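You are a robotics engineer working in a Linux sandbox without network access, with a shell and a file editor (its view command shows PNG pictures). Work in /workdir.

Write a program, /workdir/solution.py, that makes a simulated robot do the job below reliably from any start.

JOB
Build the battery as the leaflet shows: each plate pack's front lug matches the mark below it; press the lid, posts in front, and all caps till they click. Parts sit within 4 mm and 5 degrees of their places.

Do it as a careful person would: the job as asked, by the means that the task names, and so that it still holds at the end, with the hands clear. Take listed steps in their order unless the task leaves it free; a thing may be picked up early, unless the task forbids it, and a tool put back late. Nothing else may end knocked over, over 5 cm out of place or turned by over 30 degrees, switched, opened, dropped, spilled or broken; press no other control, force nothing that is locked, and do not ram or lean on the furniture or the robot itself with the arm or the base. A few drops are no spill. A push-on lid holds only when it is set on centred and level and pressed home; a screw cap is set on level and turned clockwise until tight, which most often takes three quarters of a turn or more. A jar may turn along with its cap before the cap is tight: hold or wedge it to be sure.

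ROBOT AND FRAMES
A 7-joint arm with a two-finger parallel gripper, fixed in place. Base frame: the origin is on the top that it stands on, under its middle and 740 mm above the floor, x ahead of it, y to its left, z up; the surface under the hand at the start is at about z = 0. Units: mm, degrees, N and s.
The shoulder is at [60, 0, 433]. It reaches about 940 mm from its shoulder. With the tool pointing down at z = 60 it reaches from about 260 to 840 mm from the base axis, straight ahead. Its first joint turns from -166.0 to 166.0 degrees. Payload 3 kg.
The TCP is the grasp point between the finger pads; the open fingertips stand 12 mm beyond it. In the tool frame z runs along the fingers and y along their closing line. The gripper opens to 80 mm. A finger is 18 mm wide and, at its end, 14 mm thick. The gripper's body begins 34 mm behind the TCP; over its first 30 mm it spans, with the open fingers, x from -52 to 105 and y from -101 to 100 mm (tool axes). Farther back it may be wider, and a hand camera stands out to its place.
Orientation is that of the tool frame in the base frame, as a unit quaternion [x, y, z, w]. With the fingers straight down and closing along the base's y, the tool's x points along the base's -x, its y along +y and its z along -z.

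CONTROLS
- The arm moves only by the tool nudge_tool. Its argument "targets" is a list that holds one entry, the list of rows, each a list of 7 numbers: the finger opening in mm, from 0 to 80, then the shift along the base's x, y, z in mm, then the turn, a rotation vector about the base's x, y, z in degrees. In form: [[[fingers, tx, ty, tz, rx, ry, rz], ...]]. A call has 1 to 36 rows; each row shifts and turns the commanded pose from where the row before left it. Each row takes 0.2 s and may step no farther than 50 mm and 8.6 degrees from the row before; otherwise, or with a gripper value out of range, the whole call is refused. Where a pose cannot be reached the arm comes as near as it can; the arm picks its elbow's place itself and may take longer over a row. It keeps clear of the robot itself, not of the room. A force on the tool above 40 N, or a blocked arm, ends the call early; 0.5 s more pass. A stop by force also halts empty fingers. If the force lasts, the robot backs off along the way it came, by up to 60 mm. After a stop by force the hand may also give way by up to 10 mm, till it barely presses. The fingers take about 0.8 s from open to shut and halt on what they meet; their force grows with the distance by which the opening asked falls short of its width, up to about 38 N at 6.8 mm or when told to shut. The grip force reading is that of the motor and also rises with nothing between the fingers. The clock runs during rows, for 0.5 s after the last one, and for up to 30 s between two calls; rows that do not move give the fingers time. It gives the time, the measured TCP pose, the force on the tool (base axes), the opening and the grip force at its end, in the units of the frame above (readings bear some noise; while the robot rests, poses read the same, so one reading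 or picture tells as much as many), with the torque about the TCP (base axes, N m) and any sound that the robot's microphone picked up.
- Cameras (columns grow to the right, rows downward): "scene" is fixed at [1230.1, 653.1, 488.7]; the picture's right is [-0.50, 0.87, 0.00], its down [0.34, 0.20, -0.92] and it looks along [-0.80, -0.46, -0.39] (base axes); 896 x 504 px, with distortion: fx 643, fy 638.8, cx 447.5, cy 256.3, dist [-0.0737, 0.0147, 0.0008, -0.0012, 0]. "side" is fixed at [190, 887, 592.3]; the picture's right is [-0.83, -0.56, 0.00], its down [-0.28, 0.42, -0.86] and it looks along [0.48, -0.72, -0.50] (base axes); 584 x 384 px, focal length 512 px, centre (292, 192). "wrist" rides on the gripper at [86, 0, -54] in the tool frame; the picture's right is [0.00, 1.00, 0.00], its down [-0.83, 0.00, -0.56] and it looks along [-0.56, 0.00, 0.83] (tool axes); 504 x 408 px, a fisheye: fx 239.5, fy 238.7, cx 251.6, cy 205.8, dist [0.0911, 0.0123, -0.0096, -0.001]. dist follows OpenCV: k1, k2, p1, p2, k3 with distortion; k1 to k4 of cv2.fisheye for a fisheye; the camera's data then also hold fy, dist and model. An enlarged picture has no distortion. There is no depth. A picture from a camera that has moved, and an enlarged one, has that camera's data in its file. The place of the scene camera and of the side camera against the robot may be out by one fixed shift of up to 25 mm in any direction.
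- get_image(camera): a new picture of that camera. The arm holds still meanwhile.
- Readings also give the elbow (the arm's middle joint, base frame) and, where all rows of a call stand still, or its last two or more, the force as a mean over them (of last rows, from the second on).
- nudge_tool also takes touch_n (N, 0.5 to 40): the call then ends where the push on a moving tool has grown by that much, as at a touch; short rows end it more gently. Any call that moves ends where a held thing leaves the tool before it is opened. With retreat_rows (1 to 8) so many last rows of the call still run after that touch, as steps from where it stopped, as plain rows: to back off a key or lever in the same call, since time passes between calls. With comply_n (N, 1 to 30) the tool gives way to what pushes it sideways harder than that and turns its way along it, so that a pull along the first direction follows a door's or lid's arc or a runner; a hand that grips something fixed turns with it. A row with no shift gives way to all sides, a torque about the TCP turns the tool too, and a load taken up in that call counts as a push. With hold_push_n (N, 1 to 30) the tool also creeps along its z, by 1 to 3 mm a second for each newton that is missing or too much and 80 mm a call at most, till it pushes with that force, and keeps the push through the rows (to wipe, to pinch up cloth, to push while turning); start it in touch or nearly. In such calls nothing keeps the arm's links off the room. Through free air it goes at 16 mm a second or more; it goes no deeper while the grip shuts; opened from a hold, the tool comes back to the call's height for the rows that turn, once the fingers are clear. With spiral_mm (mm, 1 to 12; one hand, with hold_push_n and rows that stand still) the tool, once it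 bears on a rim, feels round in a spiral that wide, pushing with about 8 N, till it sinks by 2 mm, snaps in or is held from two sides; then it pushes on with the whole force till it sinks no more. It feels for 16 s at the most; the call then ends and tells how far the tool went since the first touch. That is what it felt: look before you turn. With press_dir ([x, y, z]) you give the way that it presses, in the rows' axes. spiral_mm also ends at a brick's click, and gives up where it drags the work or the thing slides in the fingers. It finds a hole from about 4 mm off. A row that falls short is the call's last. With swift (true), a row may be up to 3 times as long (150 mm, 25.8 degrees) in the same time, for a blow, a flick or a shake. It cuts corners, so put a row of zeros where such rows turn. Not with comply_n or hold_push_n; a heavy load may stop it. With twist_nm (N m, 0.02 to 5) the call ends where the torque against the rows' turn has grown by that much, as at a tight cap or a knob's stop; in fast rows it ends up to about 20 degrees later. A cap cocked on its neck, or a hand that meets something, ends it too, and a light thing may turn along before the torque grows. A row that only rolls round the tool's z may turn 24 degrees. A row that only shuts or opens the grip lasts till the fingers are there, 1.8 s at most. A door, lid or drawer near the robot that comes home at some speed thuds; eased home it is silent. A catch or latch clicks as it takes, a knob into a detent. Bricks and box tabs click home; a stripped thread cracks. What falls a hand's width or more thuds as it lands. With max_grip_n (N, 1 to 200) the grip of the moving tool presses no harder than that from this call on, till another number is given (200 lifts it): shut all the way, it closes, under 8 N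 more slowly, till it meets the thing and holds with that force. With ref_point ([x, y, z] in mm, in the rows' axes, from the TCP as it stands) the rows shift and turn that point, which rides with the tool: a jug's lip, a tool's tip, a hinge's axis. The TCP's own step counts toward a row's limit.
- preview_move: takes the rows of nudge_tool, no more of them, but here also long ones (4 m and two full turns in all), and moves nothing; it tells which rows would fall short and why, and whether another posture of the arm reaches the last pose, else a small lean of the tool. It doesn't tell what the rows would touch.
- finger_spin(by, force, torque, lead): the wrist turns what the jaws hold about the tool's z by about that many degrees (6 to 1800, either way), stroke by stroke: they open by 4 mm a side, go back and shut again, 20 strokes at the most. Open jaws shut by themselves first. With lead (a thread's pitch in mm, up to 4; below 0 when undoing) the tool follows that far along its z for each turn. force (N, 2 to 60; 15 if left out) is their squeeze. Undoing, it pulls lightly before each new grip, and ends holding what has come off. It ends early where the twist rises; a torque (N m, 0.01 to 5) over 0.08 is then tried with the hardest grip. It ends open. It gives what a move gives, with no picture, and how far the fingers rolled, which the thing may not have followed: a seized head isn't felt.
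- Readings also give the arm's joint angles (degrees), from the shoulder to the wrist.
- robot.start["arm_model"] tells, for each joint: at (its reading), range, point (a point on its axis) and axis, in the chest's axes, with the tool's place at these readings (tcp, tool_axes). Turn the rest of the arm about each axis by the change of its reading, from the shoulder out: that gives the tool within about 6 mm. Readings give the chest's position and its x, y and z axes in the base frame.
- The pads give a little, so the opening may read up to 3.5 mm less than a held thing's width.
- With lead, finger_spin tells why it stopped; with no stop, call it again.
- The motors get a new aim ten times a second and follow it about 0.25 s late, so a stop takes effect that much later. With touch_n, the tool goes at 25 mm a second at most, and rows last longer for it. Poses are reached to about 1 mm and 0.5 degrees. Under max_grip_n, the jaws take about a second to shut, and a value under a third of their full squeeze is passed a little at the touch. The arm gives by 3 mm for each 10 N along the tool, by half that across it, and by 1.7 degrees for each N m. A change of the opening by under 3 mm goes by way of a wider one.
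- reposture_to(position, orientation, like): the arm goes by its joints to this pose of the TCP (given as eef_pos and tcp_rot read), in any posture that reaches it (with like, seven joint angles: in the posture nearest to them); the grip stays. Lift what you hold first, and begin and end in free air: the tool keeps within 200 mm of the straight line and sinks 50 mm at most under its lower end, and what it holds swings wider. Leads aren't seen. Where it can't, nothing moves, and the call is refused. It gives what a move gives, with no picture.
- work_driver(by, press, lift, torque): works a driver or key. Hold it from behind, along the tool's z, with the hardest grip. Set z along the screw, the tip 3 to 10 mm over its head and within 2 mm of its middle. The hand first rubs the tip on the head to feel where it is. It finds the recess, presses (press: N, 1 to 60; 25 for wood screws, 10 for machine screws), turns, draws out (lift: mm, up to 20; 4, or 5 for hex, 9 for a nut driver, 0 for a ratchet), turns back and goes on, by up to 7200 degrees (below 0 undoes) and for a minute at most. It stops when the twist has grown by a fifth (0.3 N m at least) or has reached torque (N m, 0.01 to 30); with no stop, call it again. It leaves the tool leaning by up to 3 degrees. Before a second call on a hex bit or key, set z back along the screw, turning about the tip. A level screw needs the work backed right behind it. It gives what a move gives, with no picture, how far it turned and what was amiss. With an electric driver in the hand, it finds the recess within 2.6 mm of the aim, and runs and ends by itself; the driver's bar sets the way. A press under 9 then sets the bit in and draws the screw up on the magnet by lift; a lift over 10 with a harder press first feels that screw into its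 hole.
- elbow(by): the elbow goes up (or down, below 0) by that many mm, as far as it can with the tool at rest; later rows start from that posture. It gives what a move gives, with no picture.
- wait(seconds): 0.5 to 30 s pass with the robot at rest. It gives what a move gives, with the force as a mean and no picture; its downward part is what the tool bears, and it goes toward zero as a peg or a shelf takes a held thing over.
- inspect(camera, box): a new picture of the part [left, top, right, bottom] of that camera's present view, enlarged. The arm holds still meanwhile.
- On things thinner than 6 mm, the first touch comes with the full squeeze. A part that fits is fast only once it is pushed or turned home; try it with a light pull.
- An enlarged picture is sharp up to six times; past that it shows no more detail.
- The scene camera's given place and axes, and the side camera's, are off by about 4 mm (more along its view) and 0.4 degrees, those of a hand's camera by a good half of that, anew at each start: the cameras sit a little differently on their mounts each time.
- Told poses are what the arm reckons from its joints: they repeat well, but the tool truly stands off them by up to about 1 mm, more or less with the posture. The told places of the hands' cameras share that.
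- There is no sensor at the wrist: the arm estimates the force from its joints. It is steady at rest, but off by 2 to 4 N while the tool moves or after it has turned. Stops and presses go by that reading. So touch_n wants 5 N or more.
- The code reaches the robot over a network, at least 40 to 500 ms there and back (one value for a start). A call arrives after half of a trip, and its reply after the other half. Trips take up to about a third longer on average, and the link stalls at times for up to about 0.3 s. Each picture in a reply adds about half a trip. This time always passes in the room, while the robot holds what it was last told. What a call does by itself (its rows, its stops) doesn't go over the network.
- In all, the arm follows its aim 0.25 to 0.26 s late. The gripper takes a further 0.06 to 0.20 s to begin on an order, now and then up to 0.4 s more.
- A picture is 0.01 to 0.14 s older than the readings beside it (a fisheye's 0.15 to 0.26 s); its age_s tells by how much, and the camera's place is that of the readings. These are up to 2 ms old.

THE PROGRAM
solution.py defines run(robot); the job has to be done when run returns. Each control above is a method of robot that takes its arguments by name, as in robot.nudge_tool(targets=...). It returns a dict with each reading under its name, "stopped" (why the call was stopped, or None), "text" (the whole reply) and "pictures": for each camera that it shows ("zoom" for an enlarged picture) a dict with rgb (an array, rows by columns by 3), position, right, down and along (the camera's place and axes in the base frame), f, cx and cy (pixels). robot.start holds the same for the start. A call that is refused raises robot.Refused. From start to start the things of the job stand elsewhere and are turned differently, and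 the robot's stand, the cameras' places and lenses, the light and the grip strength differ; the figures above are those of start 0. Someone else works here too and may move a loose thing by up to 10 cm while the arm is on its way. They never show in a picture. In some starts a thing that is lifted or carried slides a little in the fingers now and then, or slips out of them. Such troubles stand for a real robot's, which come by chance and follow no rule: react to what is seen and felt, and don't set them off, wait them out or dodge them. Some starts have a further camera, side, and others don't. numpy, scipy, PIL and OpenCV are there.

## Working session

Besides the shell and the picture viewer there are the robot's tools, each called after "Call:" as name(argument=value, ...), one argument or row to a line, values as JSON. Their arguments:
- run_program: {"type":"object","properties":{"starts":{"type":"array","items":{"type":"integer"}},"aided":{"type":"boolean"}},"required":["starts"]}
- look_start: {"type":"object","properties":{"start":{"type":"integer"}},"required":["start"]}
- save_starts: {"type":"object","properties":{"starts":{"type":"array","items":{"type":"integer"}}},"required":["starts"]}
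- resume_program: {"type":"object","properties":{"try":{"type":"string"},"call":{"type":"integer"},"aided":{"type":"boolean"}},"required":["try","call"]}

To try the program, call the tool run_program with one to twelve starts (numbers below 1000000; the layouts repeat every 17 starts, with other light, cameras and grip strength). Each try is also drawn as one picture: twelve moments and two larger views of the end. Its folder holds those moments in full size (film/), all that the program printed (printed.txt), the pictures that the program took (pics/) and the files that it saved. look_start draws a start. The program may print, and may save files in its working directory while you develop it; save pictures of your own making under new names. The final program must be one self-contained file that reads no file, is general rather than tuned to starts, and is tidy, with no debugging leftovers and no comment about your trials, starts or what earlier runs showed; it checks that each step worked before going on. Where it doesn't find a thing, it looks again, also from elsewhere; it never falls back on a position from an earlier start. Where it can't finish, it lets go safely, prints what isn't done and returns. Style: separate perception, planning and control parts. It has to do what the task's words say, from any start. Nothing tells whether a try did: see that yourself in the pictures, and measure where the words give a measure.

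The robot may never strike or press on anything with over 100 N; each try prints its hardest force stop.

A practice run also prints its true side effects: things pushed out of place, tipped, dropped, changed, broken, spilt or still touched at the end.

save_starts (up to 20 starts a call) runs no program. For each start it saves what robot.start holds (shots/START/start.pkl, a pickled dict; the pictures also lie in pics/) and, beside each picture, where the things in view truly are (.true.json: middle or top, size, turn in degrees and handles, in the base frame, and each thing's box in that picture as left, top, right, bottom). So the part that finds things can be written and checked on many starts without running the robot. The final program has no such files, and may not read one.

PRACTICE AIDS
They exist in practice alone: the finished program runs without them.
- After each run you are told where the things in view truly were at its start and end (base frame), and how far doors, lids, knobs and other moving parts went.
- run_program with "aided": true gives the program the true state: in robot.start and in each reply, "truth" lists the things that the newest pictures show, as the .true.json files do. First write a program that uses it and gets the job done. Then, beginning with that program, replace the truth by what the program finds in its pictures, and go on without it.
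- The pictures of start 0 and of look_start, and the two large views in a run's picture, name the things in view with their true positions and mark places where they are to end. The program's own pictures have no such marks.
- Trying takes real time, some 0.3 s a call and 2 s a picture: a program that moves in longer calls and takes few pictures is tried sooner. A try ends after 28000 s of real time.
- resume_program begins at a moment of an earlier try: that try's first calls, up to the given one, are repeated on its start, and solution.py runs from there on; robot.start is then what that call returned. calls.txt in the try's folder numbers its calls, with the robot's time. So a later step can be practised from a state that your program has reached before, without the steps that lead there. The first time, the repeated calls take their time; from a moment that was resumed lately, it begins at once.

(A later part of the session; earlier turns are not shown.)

```bash
cd /workdir && cat src/d_ctl.py src/e_job.py
```

```text
# =============================================================================================
# Control
# =============================================================================================

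class Arm:
    """Moves the tool and keeps the newest readings."""

    def __init__(self, robot):
        self.robot = robot
        self.clicks = 0
        self._read(robot.start)
        self.aim = self.pose          # the commanded pose
        self.opening = 80             # the commanded opening

    def _read(self, reply):
        self.pose = make_pose(Rotation.from_quat(reply["tcp_rot"]).as_matrix(), reply["eef_pos"])
        self.force = np.array(reply.get("mean force", reply["ft_force"]), float)
        self.gap = reply["finger_gap"]
        self.joints = reply["joint angles"]
        self.clicks += any(sound in str(reply.get("heard", "")) for sound in ("snap", "click"))

    def _call(self, control, **arguments):
        try:
            return control(**arguments)
        except self.robot.Refused as refusal:
            raise Setback(f"the robot refused a move ({refusal})") from refusal

    def _rows(self, waypoints, stride, twist=8.0):
        """Rows through the waypoints, in whole tenths as the robot takes them."""
        rows, last = [], self.aim
        for waypoint in waypoints:
            step = difference(last, waypoint)
            for left in range(int(np.ceil(max(length(step[:3]) / stride, length(step[3:]) / twist))), 0, -1):
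                rows.append((difference(last, waypoint) / left).round(1))
                last = advanced(last, rows[-1])
        return rows

    def _targets(self, rows):
        return [[[float(self.opening), *map(float, row)] for row in rows]]

    def _send(self, rows, **guards):
        """Runs rows; tells whether they ran to their end."""
        for first in range(0, len(rows), 36):
            batch = rows[first:first + 36]
            reply = self._call(self.robot.nudge_tool, targets=self._targets(batch), **guards)
            self._read(reply)
            if reply["stopped"]:
                if "row's line" in reply["stopped"]:
                    way = unit(batch[-1][:3])
                    self.aim = shift(*way * (way @ difference(self.aim, self.pose)[:3])) @ self.aim
                if "row's line" not in reply["stopped"] or length(difference(self.aim, self.pose)) > 5:
                    self.aim = self.pose
                return False
            for row in batch:
                self.aim = advanced(self.aim, row)
        return True

    def can_follow(self, legs):
        """Asks the robot whether it can go along some lists of waypoints."""
        skip = sum(map(len, legs)) // 22 + 1
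        rows = self._rows([waypoint for leg in legs for waypoint in leg[::-skip][::-1]], 400, 90)
        with suppress(Setback):
            return "short" not in self._call(self.robot.preview_move, targets=self._targets(rows))["text"]
        return False

    def follow(self, waypoints, stride=42):
        """Goes through free air."""
        if not self._send(self._rows(waypoints, stride) + [np.zeros(6)]):
            raise Setback("the arm was stopped on its way")
        if length(difference(self.pose, self.aim)) > 6:
            self.aim = self.pose
            raise Setback("the arm fell short")

    def reposture(self, joints):
        """Takes the posture nearest to some joint angles, if it can, with the tool where it is."""
        with suppress(Setback):
            reply = self._call(self.robot.reposture_to, position=self.aim[:3, 3].tolist(), like=[*map(float, joints)],
                               orientation=Rotation.from_matrix(self.aim[:3, :3]).as_quat().tolist())
            self._read(reply)
            if reply["stopped"]:
                self.aim = self.pose

    def approach(self, goal, way=UP, point=(0, 0, 0), tolerance=0.6):
        """Comes in to a pose from a direction, trimming the aim until a point of the tool is in line."""
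        trim = np.zeros(3)
        for attempt in range(4):
            self.follow([shift(*trim + back * way) @ goal for back in (8, 3, 0)], stride=15)
            miss = transform(goal, point) - transform(self.pose, point)
            miss -= way * (miss @ way)
            if length(miss) < tolerance + 0.1 * attempt:
                break
            trim += 0.7 * miss

    def feel(self, way, force=8.0, stride=3.0):
        """Moves slowly by a vector, or through several; tells whether it touched something before the end."""
        return not self._send(self._rows([shift(*vector) @ self.aim for vector in np.atleast_2d(way)], stride), touch_n=force)

    def search(self, width=4, force=10):
        """Feels round in a spiral until what it holds sinks into a hole."""
        self._send([np.zeros(6)] * 3, hold_push_n=force, spiral_mm=width, press_dir=[0, 0, -1])
        self.aim = make_pose(self.aim[:3, :3], self.pose[:3, 3])

    def push(self, depth):
        """Lowers the aim, whatever is in the way, and waits for a steady force."""
        return self._send([np.r_[-depth * UP, 0, 0, 0].round(1)] + [np.zeros(6)] * 2)

    def open(self, opening):
        self.opening = opening
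        self._send([np.zeros(6)])

    def shut(self, force):
        self.opening = 0
        self._send([np.zeros(6)], max_grip_n=force)


# =============================================================================================
# The job
# =============================================================================================

SPARE_MOVES = 14        # for each step of the leaflet, over one for each part
FULL_GRIP, LIGHT_GRIP = 200, 8


class Job:
    def __init__(self, robot):
        self.arm = Arm(robot)
        self.eyes = Eyes(robot, self.arm)
        self.reach = Reach(robot.start)
        self.scene = self.planner = self.marks = None
        self.load = self.grasp = None       # the part in the hand, in the tool frame, and how it was taken

    # ---- Moving ----

    def route(self, goal, gap):
        route = self.planner.route(self.arm.aim, goal, gap, self.load.boxes if self.load else ())
        if route is None:
            raise Setback("there is no free way for the hand")
        return route

    def raise_elbow(self):
        """Brings the elbow back over the arm when it has wandered to one side."""
        arm = self.arm
        if abs(arm.joints[2]) > 14 and np.isfinite(self.reach.postures(arm.aim[None])[0][0]):
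            arm.reposture(self.reach.easy_joints(arm.aim, arm.joints))

    def go(self, goal):
        over, down = self.route(goal, self.arm.gap)
        if len(down) > 1:
            self.arm.follow(over)
            self.raise_elbow()
            self.arm.follow(down, stride=32)
        else:
            self.arm.follow(over + down)
            self.raise_elbow()

    def stand_to_look(self, tool):
        self.go(tool)
        if self.arm.opening != 80:
            self.arm.open(80)

    # ---- Looking ----

    def fly(self, goal, floor=0.0):
        """Moves high over the bench, before it is known what stands there."""
        self.arm.follow(sum(self.reach.route(self.arm.aim, goal, floor, finger_boxes(80)), []))

    def guess_case(self):
        """Rough poses of the case: from the first pictures, then from a look round with the hand camera."""
        def likeliest(views):
            guesses = sorted((guess for view in views for guess in spot_case(view)), key=lambda guess: -guess[0])
            return [pose for _, pose in guesses[:2]]

        yield from likeliest(self.eyes.fixed() + [self.eyes.wide()])
        for heading, roll in ((0, 0), (20, 60), (-20, -60), (-60, -60)):
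            self.fly(self.reach.from_polar((heading, 380, 420, roll, 0, 0)))
            yield from likeliest([self.eyes.wide()])

    def find_case(self):
        """Measures the case, and the hand camera against it, and reads its marks."""
        eyes, reach = self.eyes, self.reach

        def station(target, yaw, height, distance):
            point = transform(shift(*target) @ turn(z=yaw), (eyes.camera_in_tool[0, 3] - distance, 0, 0))
            return shift(*reach.ring(point, height, 740)) @ tool_turn(yaw)

        for guess in self.guess_case():
            above = station(guess[:3, 3], bearing(reach.outward(guess[:3, 3])), SURVEY_HEIGHT, 110)
            self.fly(make_pose(self.arm.aim[:3, :3], above[:3, 3] + 30 * UP), SURVEY_HEIGHT + 18)
            self.fly(above)
            likeness, case = max(spot_case(eyes.wide()), key=lambda entry: entry[0], default=(0, None))
            if likeness < 0.75:
                continue
            stations = [station(case[:3, 3], bearing(case[:, 0]) + yaw, height, distance)
                        for yaw, height, distance in ((90, 195, 135), (-90, 195, 135), (0, 225, 86), (180, 225, 86))]
            stations = stations[:2] + [min(stations[2:], key=lambda tool: abs(reach.polar(tool)[3]))]
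            views = [eyes.close(CASE_BODY.at(case).grown(10).points(40))]
            for tool in sorted(stations, key=lambda tool: reach.polar(tool)[3]):
                self.fly(tool)
                views.append(eyes.close(slab(88, 56, -25, 0).at(case).points(40)))
            case, mount, support = calibrate(views, case)
            if support < 0.6:
                continue
            eyes.mount = eyes.mount @ mount
            for view in views:
                view.pose = view.pose @ mount
            for case in (case, case @ turn(z=180)):
                self.marks = read_marks(views, case)
                if self.marks:
                    self.scene = Scene(case)
                    self.planner = Planner(reach, self.scene, eyes.camera_in_tool)
                    return
        raise Setback("the case was not found")

    def survey(self):
        """Looks over the bench, from more and more places, until all loose parts are accounted for."""
        scene, views = self.scene, []
        for stations in self.planner.search_rounds(self.arm.pose[:3, 3]):
            for tool in stations:
                self.stand_to_look(tool)
                views.append(self.eyes.wide())
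            if not scene.supplied:
                scene.leaflet = locate_leaflet(views, scene.case)
            in_place, others = spot_parts(views, scene.case, scene.leaflet, scene.built + scene.loose)
            for part in scene.loose:
                part.known &= part in in_place
            scene.loose = others + scene.loose
            if not scene.supplied:
                scene.note_supply()
            self.study()
            if all(map(scene.has_all, PARTS_LIST)):
                return

    def close_views(self, targets, region, count, but=None):
        views = []
        for tool in self.planner.viewpoints(targets, region, count, but):
            self.stand_to_look(tool)
            views.append(self.eyes.close(region))
        return views

    def study(self):
        """Finds out from close by how the doubtful parts lie, and forgets those that are not there."""
        scene = self.scene
        for part in [part for part in scene.loose if not part.known]:
            is_double = any(other.known and length(other.landmark - part.landmark) < 10 for other in scene.loose + scene.built)
            if not is_double and not scene.has_all(part.kind):
                radius = length(corners_of(part.boxes) - part.landmark).max()
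                region = part.landmark + (radius + 10) * unit(slab(1, 1, -1, 1).points(0.9))
                region[:, 2] = np.maximum(region[:, 2], 0)
                views = [view.screened(scene.screens(part)) for view in self.close_views(part.landmarks, region, 3, part)]
                part.pose, support = fit_fallen(views, part, [BENCH] + scene.solids(part))
                part.known = support > 0.55
            if not part.known:
                scene.loose.remove(part)

    def inspect(self, seats):
        """Looks at the parts in these seats; any that is not there counts as loose again."""
        scene = self.scene
        parts = [part for part in scene.built if any(part.is_at(seat, 5, 10) for seat in seats)]
        views = self.close_views(np.array([part.landmark + 16 * UP for part in parts]),
                                 np.vstack([part.region for part in parts]), 2)
        for part in parts:
            pose, support = fit_resting([view.screened(scene.screens(part)) for view in views], part, rise=3)
            if support < 0.3 or not part.is_at(pose, 3.5, 5):
                scene.built.remove(part)
                scene.loose.append(Part(part.kind, part.pose, known=False))

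    # ---- Handling ----

    def peek_pose(self, kind, held, target, is_seat):
        """The tool pose in which a held part is looked at before it goes down."""
        back, aside, over = kind.peek if is_seat else (0, 0, 25)
        tool = target @ inverse(held)
        return shift(*(over + kind.entry * is_seat) * UP - back * unit(tool[:3, 0] * (1, 1, 0))
                     + aside * self.scene.case[:3, 1]) @ tool

    def choose(self, part, transfers):
        """The first of the transfers that the scene and the robot's own preview allow, or None."""
        for transfer in transfers:
            grasp = transfer.grasp
            take, load = transfer.source @ grasp.take, Part(part.kind, inverse(grasp.hold))
            lifted = shift(z=HOVER) @ take
            peek = self.peek_pose(part.kind, load.pose, transfer.target, transfer.rest is None)
            there = self.planner.route(self.arm.aim, shift(*HOVER * way_out(take)) @ take, grasp.width + STROKE)
            onward = there and self.planner.route(lifted, peek, grasp.width, load.boxes, part)
            if onward and self.arm.can_follow([*there, [take], [lifted], *onward, [transfer.target @ grasp.hold]]):
                return transfer
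        return None

    def shove(self, part):
        """Moves a part that cannot be grasped toward a roomier place; tells whether there was a way to."""
        arm = self.arm
        for shove in self.planner.shoves(part):
            route = self.planner.route(arm.aim, shift(z=HOVER) @ shove.tool, 0)
            if route and arm.can_follow([*route, [shove.tool], [shift(*shove.shifts[-1]) @ shove.tool]]):
                self.planner.tried.append(shove.tool)
                arm.follow(route[0])
                self.raise_elbow()
                arm.open(1)
                arm.follow(route[1], stride=32)
                part.pose, part.known = shove.outcome, False
                if arm.feel(-(HOVER + 10 * shove.presses) * UP):
                    arm.push(8 if shove.presses else -2)
                arm.feel(shove.shifts, 16, stride=4)
                self.release()
                return True
        return False

    def carry(self, part, transfers):
        """Makes the first of the transfers that can be made; tells whether there was one."""
        transfer = self.choose(part, transfers)
        if transfer:
            self.pick(part, transfer)
            if transfer.rest is None:
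                self.insert(transfer.target)
            else:
                self.set_down(transfer.target, transfer.rest)
        return transfer is not None

    def move_one(self, kind, seats):
        """Brings one part to a seat, or a step nearer to it."""
        parts = self.scene.choices(kind, seats[0])
        strays = [part for part in parts if not self.scene.is_in_holder(part)]
        if any(self.carry(part, self.planner.transfers(part, seats)) for part in parts):
            return
        if kind.is_round and any(self.carry(part, self.planner.rescues(part)) for part in strays):
            return
        if not any(map(self.shove, strays)):
            raise Deadlock(f"no {kind.name} is in sight and within reach")
        self.survey()

    def pick(self, part, transfer):
        arm, kind, grasp = self.arm, part.kind, transfer.grasp
        part.pose = transfer.source
        take, views = part.pose @ grasp.take, []
        way = way_out(take)
        self.planner.tried.append(take)
        part.failures += 1
        for is_near in (False, True):
            over, down = self.route(shift(*HOVER * way) @ take, grasp.width + STROKE)
            if is_near:
                arm.opening = grasp.width + STROKE
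                arm.follow(down, stride=32)
            else:
                arm.follow(over)
                self.raise_elbow()
            views.append(self.eyes.close(part.region).screened(self.scene.screens(part)))
            pose, support = fit_resting(views, part)
            if support < (0.5 if is_near else 0.3):
                part.known = False
                raise Setback(f"the {kind.name} is not where it was")
            part.pose, take = pose, pose @ grasp.take
        arm.approach(shift(*16 * way) @ take, way, tolerance=0.8)
        part.known = False
        if arm.feel(way * (way @ (take - arm.pose)[:3, 3]), 10):
            if way @ (arm.pose - take)[:3, 3] > 2.5:
                raise Setback("the fingers met something")
            arm.follow([shift(*way) @ arm.aim])
        arm.shut(LIGHT_GRIP if grasp.is_rough else FULL_GRIP)
        if not grasp.fits(arm.gap):
            raise Setback(f"the fingers missed the {kind.name}")
        held = inverse(arm.pose) @ take @ inverse(grasp.hold)
        self.load, self.grasp = Part(kind, shift(y=-transform(held, grasp.point)[1]) @ held), grasp
        if arm.feel(HOVER * UP, 18, stride=5) and self.holds():
            self.release()
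            raise Setback(f"the {kind.name} is caught")
        self.planner.tried.pop()
        self.scene.loose.remove(part)

    def holds(self):
        return self.load is not None and self.arm.opening == 0 and self.grasp.fits(self.arm.gap)

    def check_hold(self):
        if not self.holds():
            raise Setback(f"the {self.load.kind.name} slipped out")

    def look_at_load(self, also):
        """Measures how the part sits in the fingers, in a picture that also takes in some points."""
        arm, load = self.arm, self.load
        self.check_hold()
        view = self.eyes.close(np.vstack([load.kind.bounds.grown(8).at(arm.pose @ load.pose).points(40), also]))
        load.pose, _ = fit_held(view, arm.pose, load, transform(inverse(self.grasp.hold), self.grasp.point))
        return view

    def height_over(self, target):
        self.check_hold()
        return (self.arm.pose @ self.load.pose - target)[2, 3]

    def lower(self, target, entry):
        """Lowers the held part toward a target until it touches; gives the force that it had in free air."""
        arm, held = self.arm, self.load.pose
        tool = target @ inverse(held)
        if clearances(tool[None], HAND_BOXES, self.scene.obstacles())[0] <= 0:
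            raise Setback(f"the {self.load.kind.name} has turned too far in the fingers")
        arm.follow([shift(z=arm.aim[2, 3] - tool[2, 3]) @ tool], stride=15)
        arm.approach(shift(z=entry + 4) @ tool, point=held[:3, 3])
        free_force = arm.force[2]
        arm.feel(-(entry + 7) * UP)
        return free_force

    def release(self):
        arm = self.arm
        self.load = None
        if arm.opening == 0:
            arm.push(arm.aim[2, 3] - arm.pose[2, 3])
            arm.open(min(arm.gap + STROKE, 80))
        arm.feel(25 * way_out(arm.pose), 20, stride=5)

    def insert(self, target):
        arm, kind, scene = self.arm, self.load.kind, self.scene
        lids = [part for part in scene.built if part.kind is LID]
        shape, pose = (LID.shape, lids[0].pose) if lids else (CASE_SHAPE, scene.case)
        self.go(self.peek_pose(kind, self.load.pose, target, True))
        for attempt in range(3):
            view = self.look_at_load(slab(42, 48, kind.entry, kind.entry).at(target).points())
            in_front = [part for part in scene.built if part.kind.is_round] + [Part(kind, arm.pose @ self.load.pose)]
            view = view.screened([part.kind.bounds.grown(1).at(part.pose) for part in in_front])
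            clicks = arm.clicks
            seat = fit_fixture(view, shape, pose)[0] @ target
            free_force = self.lower(seat, kind.entry)
            if self.height_over(seat) > 4 and (kind.is_round or attempt > 0):
                arm.search()
                arm.feel(-(self.height_over(seat) + 2) * UP)
            if self.height_over(seat) < 4:
                for _ in range(10):
                    if not kind.clicks or arm.clicks > clicks or arm.force[2] - free_force > 28:
                        break
                    arm.push(2)
                if not kind.clicks or arm.clicks > clicks:
                    scene.built.append(Part(kind, target))
                    self.release()
                    return
            peek = self.peek_pose(kind, self.load.pose, target, True)
            arm.follow([shift(z=peek[2, 3] - arm.pose[2, 3]) @ arm.pose, peek], stride=10)
        raise Setback(f"the {kind.name} does not go in")

    def set_down(self, target, rest):
        kind = self.load.kind
        self.go(self.peek_pose(kind, self.load.pose, target, False))
        if not self.grasp.is_rough:
            self.look_at_load(target[:3, 3])
        self.lower(target, 4)
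        if self.height_over(target) > 6:
            raise Setback(f"something is under the {kind.name}")
        self.scene.loose.append(Part(kind, rest, known=False))
        self.release()

    def let_go(self):
        """Puts what is in the hand down on the bench, or failing that where it is, and frees the fingers."""
        arm = self.arm
        if self.holds():
            for target in self.planner.set_downs(self.load.kind, self.load.pose, self.grasp.width):
                try:
                    self.check_hold()
                    return self.set_down(target, target)
                except Setback:
                    continue
            if self.holds():
                arm.feel(-arm.pose[2, 3] * UP)
        return self.release()

    # ---- The leaflet's steps ----

    def fill(self, kind, seats):
        """Brings a part into each of the seats, whatever is dropped or moved meanwhile."""
        scene, is_stale, setbacks = self.scene, not self.scene.supplied, []
        for _ in range(len(seats) + SPARE_MOVES):
            try:
                if is_stale:
                    self.survey()
                    is_stale = False
                self.study()
                scene.note_seated(kind, seats)
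                if scene.empty(seats):
                    self.move_one(kind, scene.empty(seats))
                if not scene.empty(seats):
                    self.inspect(seats)
                if not scene.empty(seats):
                    return
            except Setback as setback:
                is_stale = True
                setbacks.append(setback)
                self.let_go()
                if sum(isinstance(setback, Deadlock) for setback in setbacks) == 3:
                    raise
        raise Setback(f"the {kind.name} could not be fitted in many tries")

    def steps(self):
        """The leaflet's steps as (kind of part, seats in the order in which they are best filled)."""
        case, lid = self.scene.case, self.scene.case @ shift(z=-LID_DEPTH)
        places = sorted(zip(CELLS, self.marks), key=lambda cell: length(self.reach.outward(transform(case, (cell[0], 0, 0)))))
        for colour, way in (("red", 0), ("blue", 180)):
            yield PACK, [case @ shift(x, 0, -PACK_DEPTH) @ turn(z=way) for x, mark in places if mark == colour]
        yield LID, [lid]
        yield VENT_CAP, [lid @ shift(x, 0, VENT_FOOT) for x, _ in places]
        yield POST_CAP, [lid @ shift(*PLUS_POST)]

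    def missing(self):
        built = [part.kind for part in self.scene.built] if self.scene else []
        return [f"{count - built.count(kind)} x {kind.name}" for kind, count in PARTS_LIST.items() if built.count(kind) < count]


def run(robot):
    job = Job(robot)
    try:
        job.find_case()
        for kind, seats in job.steps():
            job.fill(kind, seats)
    except Setback as setback:
        print(f"Not done, because {setback}.  Still to fit: {', '.join(job.missing())}.")
```

```bash
cd /workdir && cat src/b_see.py
```

```text
# =============================================================================================
# Perception
# =============================================================================================

EDGE_BIAS = 1.0      # pixels
TINT_LEVELS = {"red": 0.19, "blue": 0.10, "yellow": 0.14, "green": 0.13}


def tint(rgb, colour):
    """How strongly pixels show a colour, largely regardless of how brightly they are lit."""
    r, g, b = np.moveaxis(rgb, -1, 0)
    total = r + g + b + 25
    if colour == "dark":
        return -np.log(total) / 3
    if colour == "yellow":
        return (np.minimum(r, g) - b) / total
    own, *others = {"red": (r, g, b), "green": (g, r, b), "blue": (b, r, g)}[colour]
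    return (own - np.maximum(*others)) / total


class View:
    """A picture with the model of the camera that took it."""

    def __init__(self, picture, mount=np.eye(4), gains=None):
        image = np.asarray(picture["rgb"], np.float32)
        self.image = image * (neutral_gains(image) if gains is None else gains)
        self.size = np.array(image.shape[1::-1])
        axes = np.column_stack([picture["right"], picture["down"], picture["along"]])
        self.pose = make_pose(Rotation.from_matrix(axes).as_matrix(), picture["position"]) @ mount
        self.focal = np.array([picture["f"], picture.get("fy", picture["f"])])
        self.centre = np.array([picture["cx"], picture["cy"]])
        self.lens = picture.get("model")
        self.distortion = np.array(picture.get("dist", ()), float)
        self.screens = []     # boxes that hide what is behind them

    @property
    def eye(self):
        return self.pose[:3, 3]

    def project(self, points):
        local = transform(inverse(self.pose), points)
        flat = local[:, :2] / np.maximum(local[:, 2:], 1.0)
        if self.lens == "fisheye":
            flat = cv2.fisheye.distortPoints(flat[None], np.eye(3), self.distortion)[0]
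        elif self.distortion.size:
            flat = cv2.projectPoints(local, np.zeros(3), np.zeros(3), np.eye(3), self.distortion)[0][:, 0]
        return flat * self.focal + self.centre

    def rays(self, pixels):
        flat = ((np.asarray(pixels, float) - self.centre) / self.focal)[None]
        if self.lens == "fisheye":
            flat = cv2.fisheye.undistortPoints(flat, np.eye(3), self.distortion)
        elif self.distortion.size:
            flat = cv2.undistortPoints(flat, np.eye(3), self.distortion)
        return unit(np.c_[flat.reshape(-1, 2), np.ones(len(pixels))]) @ self.pose[:3, :3].T

    def shows(self, pixels):
        return ((pixels > 1) & (pixels < self.size - 2)).all(-1)

    def screened(self, boxes):
        """The same view with those of the boxes that are in the picture as further screens."""
        view = copy(self)
        outlines = [self.project(box.points()) for box in boxes]
        view.screens = self.screens + [box for box, pixels in zip(boxes, outlines)
                                       if (pixels.max(0) > 0).all() and (pixels.min(0) < self.size).all()]
        return view

    def colours(self, pixels):
        """Colours at a rows x columns x 2 array of pixel places."""
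        return cv2.remap(self.image, pixels.astype(np.float32), None, cv2.INTER_LINEAR,
                         borderMode=cv2.BORDER_REPLICATE)

    def mask(self, colour):
        mask = (tint(cv2.GaussianBlur(self.image, (0, 0), 0.7), colour) > TINT_LEVELS[colour]).astype(np.uint8)
        if colour == "yellow":      # red beside green blurs into a thin yellow seam
            mask = cv2.morphologyEx(mask, cv2.MORPH_OPEN, cv2.getStructuringElement(cv2.MORPH_ELLIPSE, (5, 5)))
        return mask

    def patches(self, colour, least_area):
        """Convex hulls of the connected regions of one colour."""
        contours = cv2.findContours(self.mask(colour), cv2.RETR_EXTERNAL, cv2.CHAIN_APPROX_SIMPLE)[0]
        hulls = [cv2.convexHull(contour)[:, 0].astype(np.float32) for contour in contours]
        return [hull for hull in hulls if cv2.contourArea(hull) >= least_area]

    def silhouette(self, points):
        return cv2.convexHull(self.project(points).astype(np.float32))[:, 0]


def neutral_gains(image):
    """Channel gains that take the colour cast out of a picture."""
    pixels = image[::4, ::4].reshape(-1, 3).astype(np.float32)
    plain = pixels[(pixels.min(1) > 0.55 * pixels.max(1)) & (pixels.max(1) > 40) & (pixels.max(1) < 250)]
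    if len(plain) < 100:
        return np.ones(3, np.float32)
    return 1 / np.median(plain / plain.mean(1, keepdims=True), axis=0)


def centroid(hull):
    moments = cv2.moments(hull)
    return np.array([moments["m10"], moments["m01"]]) / moments["m00"]


def overlap(first, second):
    common = cv2.intersectConvexConvex(first, second)[0]
    return common / max(cv2.contourArea(first) + cv2.contourArea(second) - common, 1.0)


# ---- Fitting a shape to the edges in pictures ------------------------------------------------

def edge_probes(view, shape, pose):
    """Points on the shape's visible edges: (points in its frame, outward picture normals, sort)."""
    hulls, edges = [], []
    for corners, colour in shape.outlines:
        pixels = view.project(transform(pose, corners)).astype(np.float32)
        order = cv2.convexHull(pixels, returnPoints=False)[:, 0]
        edges.append((corners[order], corners[np.roll(order, -1)], colour))
        hulls.append((pixels[order], colour))
    edges += [(np.array([start], float), np.array([end], float), sort) for start, end, sort in shape.lines]
    screens = view.screens + [solid.at(pose) for solid in shape.solids]
    for starts, ends, sort in edges:
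        spans = view.project(transform(pose, ends)) - view.project(transform(pose, starts))
        counts = np.clip(length(spans) / 8, 1, 24).astype(int)
        owner = np.repeat(np.arange(len(counts)), counts)
        along = np.concatenate([(np.arange(count) + 0.5) / count for count in counts])[:, None]
        points = starts[owner] * (1 - along) + ends[owner] * along
        placed = transform(pose, points)
        pixels = view.project(placed)
        visible = view.shows(pixels)
        for screen in screens:
            visible &= ~screen.hides(view.eye, placed)
        for hull, colour in hulls:
            if colour == sort != "dark":
                visible &= [cv2.pointPolygonTest(hull, pixel, True) < 1 for pixel in pixels.tolist()]
        if visible.any():
            yield points[visible], (unit(spans)[owner, ::-1] * (1, -1))[visible], sort


def find_edges(view, pixels, normals, sort, reach):
    """Searches along each normal; gives the distance to the edge and whether there is one."""
    steps = np.arange(-reach - 2, reach + 2.1, 0.5)
    track = pixels[:, None] + normals[:, None] * steps[:, None]
    sideways = (normals[:, ::-1] * (1, -1))[:, None]
    widths = (-3, -1.5, 0, 1.5, 3) if sort.endswith(("ridge", "step")) else (-1, 0, 1)
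    colours = np.mean([view.colours(track + width * sideways) for width in widths], axis=0)
    if sort.endswith("ridge"):
        strength = gaussian_filter1d(tint(colours, "dark"), 2.6, axis=1, order=2) / 0.0008
        if sort == "green ridge":
            strength *= tint(colours, "green") > TINT_LEVELS["green"] / 2
    elif sort == "step":
        strength = length(gaussian_filter1d(np.log(colours + 30), 2, axis=1, order=1)) / 0.02
    else:
        strength = -gaussian_filter1d(tint(colours, sort), 2, axis=1, order=1) / 0.008
    strength = strength * (1 - 0.5 * (steps / steps[-1]) ** 2)
    best = strength[:, 4:-4].argmax(1) + 4
    rows = np.arange(len(best))
    if sort.endswith("ridge"):
        sharp = -gaussian_filter1d(colours.sum(2), 2.6, axis=1, order=2)
    else:
        contrast = colours[rows, best + 3] - colours[rows, best - 3]
        if sort in TINT_LEVELS:
            contrast -= 0.8 * contrast.mean(1, keepdims=True)
        sharp = (gaussian_filter1d(colours, 1.6, axis=1, order=1) * contrast[:, None]).sum(2)
    peak = np.where(abs(np.arange(len(steps)) - best[:, None]) <= 3, sharp, -np.inf).argmax(1)
    before, at, after = (sharp[rows, peak + side] for side in (-1, 0, 1))
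    fraction = np.clip(0.5 * (before - after) / np.minimum(before - 2 * at + after, -1e-6), -0.5, 0.5)
    return steps[peak] + 0.5 * fraction, strength[rows, best] > 1


def fit_edges(views, shape, place, spread, reaches=(24, 12, 6, 3)):
    """Finds the numbers x for which place(x, view) lays the shape on its edges in all views.

    spread tells how far each number is expected to be from zero.  Blur makes outlines seem a little
    wider or narrower than they are; that is fitted along.  Gives x and the share of the visible edges
    that were found in their places.
    """
    x, free = np.zeros(len(spread)), np.flatnonzero(spread)
    prior = np.append(np.take(spread, free), EDGE_BIAS) ** -2.0
    for reach in reaches:
        matches, is_outline, expected = [], [], 0
        for view in views:
            found = []
            for points, normals, sort in edge_probes(view, shape, place(x, view)):
                pixels = view.project(transform(place(x, view), points))
                distances, seen = find_edges(view, pixels, normals, sort, reach)
                found.append(np.c_[points, normals, pixels + normals * distances[:, None]][seen])
                is_outline += [sort in TINT_LEVELS] * seen.sum()
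                expected += len(points)
            if sum(map(len, found)):
                matches.append((view, *np.split(np.vstack(found), [3, 5], axis=1)))
        if len(is_outline) < 8:
            return x, 0.0

        def misses(x):
            return np.concatenate([((view.project(transform(place(x, view), points)) - edges) * normals).sum(1)
                                   for view, points, normals, edges in matches])

        for _ in range(4):
            miss = misses(x)
            slopes = np.column_stack([(misses(x + 0.01 * np.eye(len(x))[i]) - miss) / 0.01 for i in free] + [is_outline])
            weights = 80 * len(matches) / len(miss) / (1 + (miss / max(0.7, reach / 5)) ** 2)
            stiffness = slopes.T @ (slopes * weights[:, None]) + np.diag(prior)
            x[free] -= np.linalg.solve(stiffness, slopes.T @ (weights * miss) + prior * np.append(x[free], 0))[:-1]
    pixels_per_mm = np.concatenate([view.focal[0] / length(transform(place(x, view), points) - view.eye)
                                    for view, points, _, _ in matches])
    return x, np.sum(abs(misses(x)) < np.maximum(1.5, 0.6 * pixels_per_mm)) / expected


def refine(views, shape, pose, frame, spread, **options):
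    """Fits a pose that may give along and about the axes of frame; gives it with its support."""
    step, support = fit_edges(views, shape, lambda x, view: displaced(pose, frame, x), spread, **options)
    return displaced(pose, frame, step), support


# ---- The case --------------------------------------------------------------------------------

def spot_case(view):
    """Rough poses of the green things shaped like the case, as (likeness, pose)."""
    corners = CASE_BODY.points(50)

    def pose_of(x):
        return shift(x[0], x[1], RIM_HEIGHT) @ turn(z=x[2])

    found = []
    for hull in view.patches("green", 250):
        def unlikeness(x):
            return 1 - overlap(view.silhouette(transform(pose_of(x), corners)), hull)

        ray = view.rays([centroid(hull)])[0]
        middle = view.eye + ray * (0.65 * RIM_HEIGHT - view.eye[2]) / min(ray[2], -1e-3)
        if length(middle) < 1000:
            guess = min(((*middle[:2], yaw) for yaw in range(0, 180, 10)), key=unlikeness)
            best = minimize(unlikeness, guess, method="Nelder-Mead",
                            options={"initial_simplex": guess + 10 * np.eye(4, 3, -1), "xatol": 0.2, "fatol": 1e-3})
            found.append((1 - best.fun, pose_of(best.x)))
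    return [(likeness, pose) for likeness, pose in found if likeness > 0.45]


def calibrate(views, case):
    """Fits the case and the hand camera's seat on its mount together: (case, mount, support)."""
    def place(x, view):
        mount = displaced(np.eye(4), np.eye(4), x[6:])
        return view.pose @ inverse(mount) @ inverse(view.pose) @ displaced(case, case, x[:6])

    x, support = fit_edges(views, CASE_SHAPE, place, (8, 8, 0, 0, 0, 4, 2.5, 2.5, 2.5, 0.3, 0.3, 0.3),
                           reaches=(24, 16, 8, 4, 2))
    return displaced(case, case, x[:6]), displaced(np.eye(4), np.eye(4), x[6:]), support


def read_marks(views, case):
    """The colour of the mark under each cell on the case's -y wall, or None if they are not there."""
    patch = np.array([(x, CASE_BODY.low[1], z - MARK_DEPTH) for x, z in product(np.linspace(-5, 5, 7), repeat=2)])
    for view in views:
        if transform(inverse(case), view.eye)[1] < 2 * CASE_BODY.low[1]:
            colours = view.colours(np.array([view.project(transform(case, patch + (x, 0, 0))) for x in CELLS]))
            red, blue = ((tint(colours, colour) > TINT_LEVELS[colour] / 2).mean(1) for colour in ("red", "blue"))
            if abs(red - blue).min() > 0.25:
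                return ["red" if more else "blue" for more in red > blue]
    return None


def locate_leaflet(views, case):
    """The pose of the board behind the case: the plane on which the pictures agree, or else the nearest it may be."""
    sheet = np.array([[(x, 0, z) for x in range(-150, 151, 3)] for z in range(12, 170, 3)], float)

    def agreement(pose):
        points = transform(pose, sheet.reshape(-1, 3))
        prints = [np.log(view.colours(view.project(points).reshape(len(sheet), -1, 2)) + 30) for view in views]
        details = unit(np.array([(cv2.blur(image, (3, 3)) - cv2.blur(image, (13, 13))).ravel() for image in prints]))
        return np.sort(np.triu(details @ details.T, 1).ravel())[-3:].mean()

    best = max((leaflet_pose(case, *place) for place in product(range(140, 330, 4), range(-20, 21, 2))), key=agreement)
    return best if agreement(best) > 0.4 else leaflet_pose(case)


# ---- Loose parts -----------------------------------------------------------------------------

def locate_spots(views, colour):
    """Triangulates the small patches of one colour; gives (position, diameter) for each."""
    owners, eyes, rays, widths = [], [], [], []
    for index, view in enumerate(views):
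        for hull in view.patches(colour, 5):
            ray, right, below = view.rays(centroid(hull) + np.eye(3, 2, -1))
            area = (cv2.contourArea(hull) + cv2.arcLength(hull, True) / 2) * length(np.cross(right - ray, below - ray))
            owners.append(index)
            eyes.append(view.eye)
            rays.append(ray)
            widths.append(2 * np.sqrt(area / np.pi))
    owners, eyes, rays, widths = map(np.array, (owners, eyes, rays, widths))

    def meeting(members):
        across = np.eye(3) - rays[members, :, None] * rays[members, None, :]
        return np.linalg.lstsq(across.sum(0), np.einsum("nij,nj->i", across, eyes[members]), rcond=None)[0]

    candidates = []
    for pair in map(list, combinations(range(len(owners)), 2)):
        point = meeting(pair)
        misses, diameters = length(np.cross(point - eyes, rays)), length(point - eyes) * widths
        agree = (misses < 3.0) & (diameters > 8) & (diameters < 34)
        if owners[pair[0]] != owners[pair[1]] and agree[pair].all() and -6 < point[2] < 165:
            candidates.append((misses[agree].mean() / 2 - len(set(owners[agree])), np.flatnonzero(agree)))
    spots, used = [], set()
    for _, members in sorted(candidates, key=lambda candidate: candidate[0]):
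        members = [member for member in members if member not in used]
        if len(set(owners[members])) >= 2:
            used.update(members)
            point = meeting(members)
            spots.append((point, np.median(length(point - eyes[members]) * widths[members])))
    return spots


def spot_parts(views, case, leaflet, expected):
    """Tells parts by their coloured patches: (expected ones that are in their places, rough poses of others)."""
    work_area = Box((-600, -500, -110), (600, 260, 80)).at(case)
    printed = Box((-80, -49, -40), (80, -38, 0)).at(case), LEAFLET_ROOM.grown(3).at(leaflet)
    spots = {colour: {index: (point, size) for index, (point, size) in enumerate(locate_spots(views, colour))
                      if work_area.distance(point) < 0 and all(box.distance(point) > 0 for box in printed)}
             for colour in ("red", "blue", "yellow")}
    in_place = []
    for part in expected:
        misses = {(colour, index): length(point - transform(part.pose, landmark))
                  for colour, landmark in part.kind.landmarks for index, (point, _) in spots[colour].items()}
        shown = {colour for (colour, _), miss in misses.items() if miss < 7}
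        if len(shown) == len(part.kind.landmarks) or (part.known and min(misses.values(), default=np.inf) < 4):
            in_place.append(part)
            for (colour, index), miss in misses.items():
                if colour in shown and miss < 13:
                    del spots[colour][index]
    reds, blues, yellows = spots.values()

    def pairs(distance):
        fits = sorted((abs(length(red - blue) - distance), i, j)
                      for (i, (red, _)), (j, (blue, _)) in product(reds.items(), blues.items()))
        for error, i, j in fits:
            if error < 6 and i in reds and j in blues:
                yield frame_along(reds.pop(i)[0], blues.pop(j)[0])

    others = [(PACK, frame @ turn(z=-90) @ shift(z=-LUG_HEIGHT)) for frame in pairs(2 * LUG_OFFSET)]
    others += [(LID, frame @ shift(0, *-PLUS_POST[1:])) for frame in pairs(length(PLUS_POST - MINUS_POST))]
    others += [(POST_CAP, shift(*point - 10 * UP)) for point, size in reds.values() if size > 14]
    others += [(VENT_CAP, shift(*point - 18 * UP)) for point, size in yellows.values() if size > 11]
    return in_place, [Part(kind, pose, known=False) for kind, pose in others]


def frame_along(start, end):
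    """The frame midway between two points, with x from one to the other and y level."""
    x = unit(end - start)
    y = unit(np.cross(UP, x))
    return make_pose(np.column_stack([x, y, np.cross(x, y)]), (start + end) / 2)


def fit_resting(views, part, rise=0):
    """The exact pose of a part of known tilt whose height may be off by a rise, and its support in the newest view."""
    shape, frame = part.kind.shape, shift(*part.landmark)
    shape = Shape(shape.outlines, [], shape.solids)
    spin = 0 if part.kind.is_round and abs(part.pose[2, 2]) > 0.9 else 6
    pose, _ = refine(views, shape, part.pose, frame, (6, 6, rise, 0, 0, spin), reaches=(40, 20, 10, 5, 3))
    return pose, refine(views[-1:], shape, pose, frame, (0.3, 0.3, 0, 0, 0, 0), reaches=(6, 3))[1]


def fit_fallen(views, part, solids):
    """The pose of a part that may lie any way round its landmarks, among some solid boxes, and its support."""
    kind, frame = part.kind, shift(*part.landmark)
    if kind.is_round:
        ways = [turn(z=yaw) @ turn(y=slope) for slope, count in ((0, 1), (45, 6), (90, 12), (135, 6), (180, 1))
                for yaw in np.arange(count) * 360 / count]
    else:
        ways = [turn(*angle * unit(np.subtract(*part.landmarks))) @ part.pose for angle in range(0, 360, 10)]
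    level_ways = [turn(z=bearing(part.pose[:, 0])) @ turn(y=slope) for slope in (0, 180)]
    fits = []
    for way, give in [*product(level_ways, [0]), *product(ways, [10])]:
        guess = part.turned(way)
        if transform(guess, corners_of(kind.solids))[:, 2].min() > -14:
            pose, support = refine(views, kind.shape, guess, frame, (4, 4, 4, give, give, 10), reaches=(20, 10, 5, 3))
            is_buried = clearances(pose[None], [kind.solids[0].grown(-2.5)], solids)[0] < 0
            fits.append((support + 0.06 * (give == 0) - 0.25 * is_buried, pose, support))
    _, pose, support = max(fits, key=lambda fit: fit[0], default=(0, part.pose, 0.0))
    if kind.is_round:
        pose = Part(kind, pose).turned(turn(z=bearing(pose[:, 2])) @ turn(y=tilt(pose)))
    return pose, support


def fit_held(view, tool, load, pads):
    """The pose in the tool frame of a part that may have slid about the middle of the pads, and its support."""
    kind, frame = load.kind, tool @ shift(*pads)
    skew = max(max(pinch.skews) for pinch in kind.pinches)
    spread = (1.5, 0.5, 2, 0.3, 3, 0.3) if kind.is_round else (3, 0.5, 3, 0.4 + skew / 6, 8, 0.4)
    best = load.pose, 0.0
    for pivot, slide in sorted(product((0, -7, 7, -15, 15, -24, 24), (0, 3, 6, -3)), key=length):
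        guess = shift(z=-slide) @ displaced(tool @ load.pose, frame, (0, 0, 0, 0, pivot, 0))
        pose, support = refine([view], kind.shape, guess, frame, spread, reaches=(12, 6, 3) if kind.is_round else (32, 16, 8, 3))
        if support > best[1] + 0.05:
            best = inverse(tool) @ pose, support
        if best[1] > 0.85:
            break
    return best


def fit_fixture(view, shape, pose):
    """The small level shift that lays a thing of known pose on its edges in this picture."""
    fitted, support = refine([view], shape, pose, pose, (1, 1, 0, 0, 0, 0.3), reaches=(8, 4, 2))
    return fitted @ inverse(pose) if support > 0.4 else np.eye(4), support


class Eyes:
    """Takes the pictures, and keeps what is known about the hand camera."""

    def __init__(self, robot, arm):
        self.robot, self.arm = robot, arm
        self.wide_view = View(robot.start["pictures"]["wrist"])
        self.camera_in_tool = inverse(arm.pose) @ self.wide_view.pose
        self.mount = np.eye(4)
        self.gains = None

    def _hand_view(self, picture):
        fingers = [box.grown(1.0).at(self.arm.pose) for box in finger_boxes(self.arm.gap)]
        return View(picture, self.mount, self.gains).screened(fingers)

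    def fixed(self):
        return [View(self.robot.get_image(camera=name)["pictures"][name])
                for name in self.robot.start["pictures"] if name in ("scene", "side")]

    def wide(self):
        picture = self.robot.get_image(camera="wrist")["pictures"]["wrist"]
        self.gains = neutral_gains(picture["rgb"])
        return self._hand_view(picture)

    def close(self, points):
        """An enlarged hand camera picture that takes in the points."""
        self.wide_view.pose = self.arm.pose @ self.camera_in_tool @ self.mount
        pixels = self.wide_view.project(points)
        low = np.clip(pixels.min(0), 0, self.wide_view.size - 60)
        high = np.clip(pixels.max(0), low + 60, self.wide_view.size)
        box = [int(round(value)) for value in (*low, *high)]
        return self._hand_view(self.robot.inspect(camera="wrist", box=box)["pictures"]["zoom"])
```

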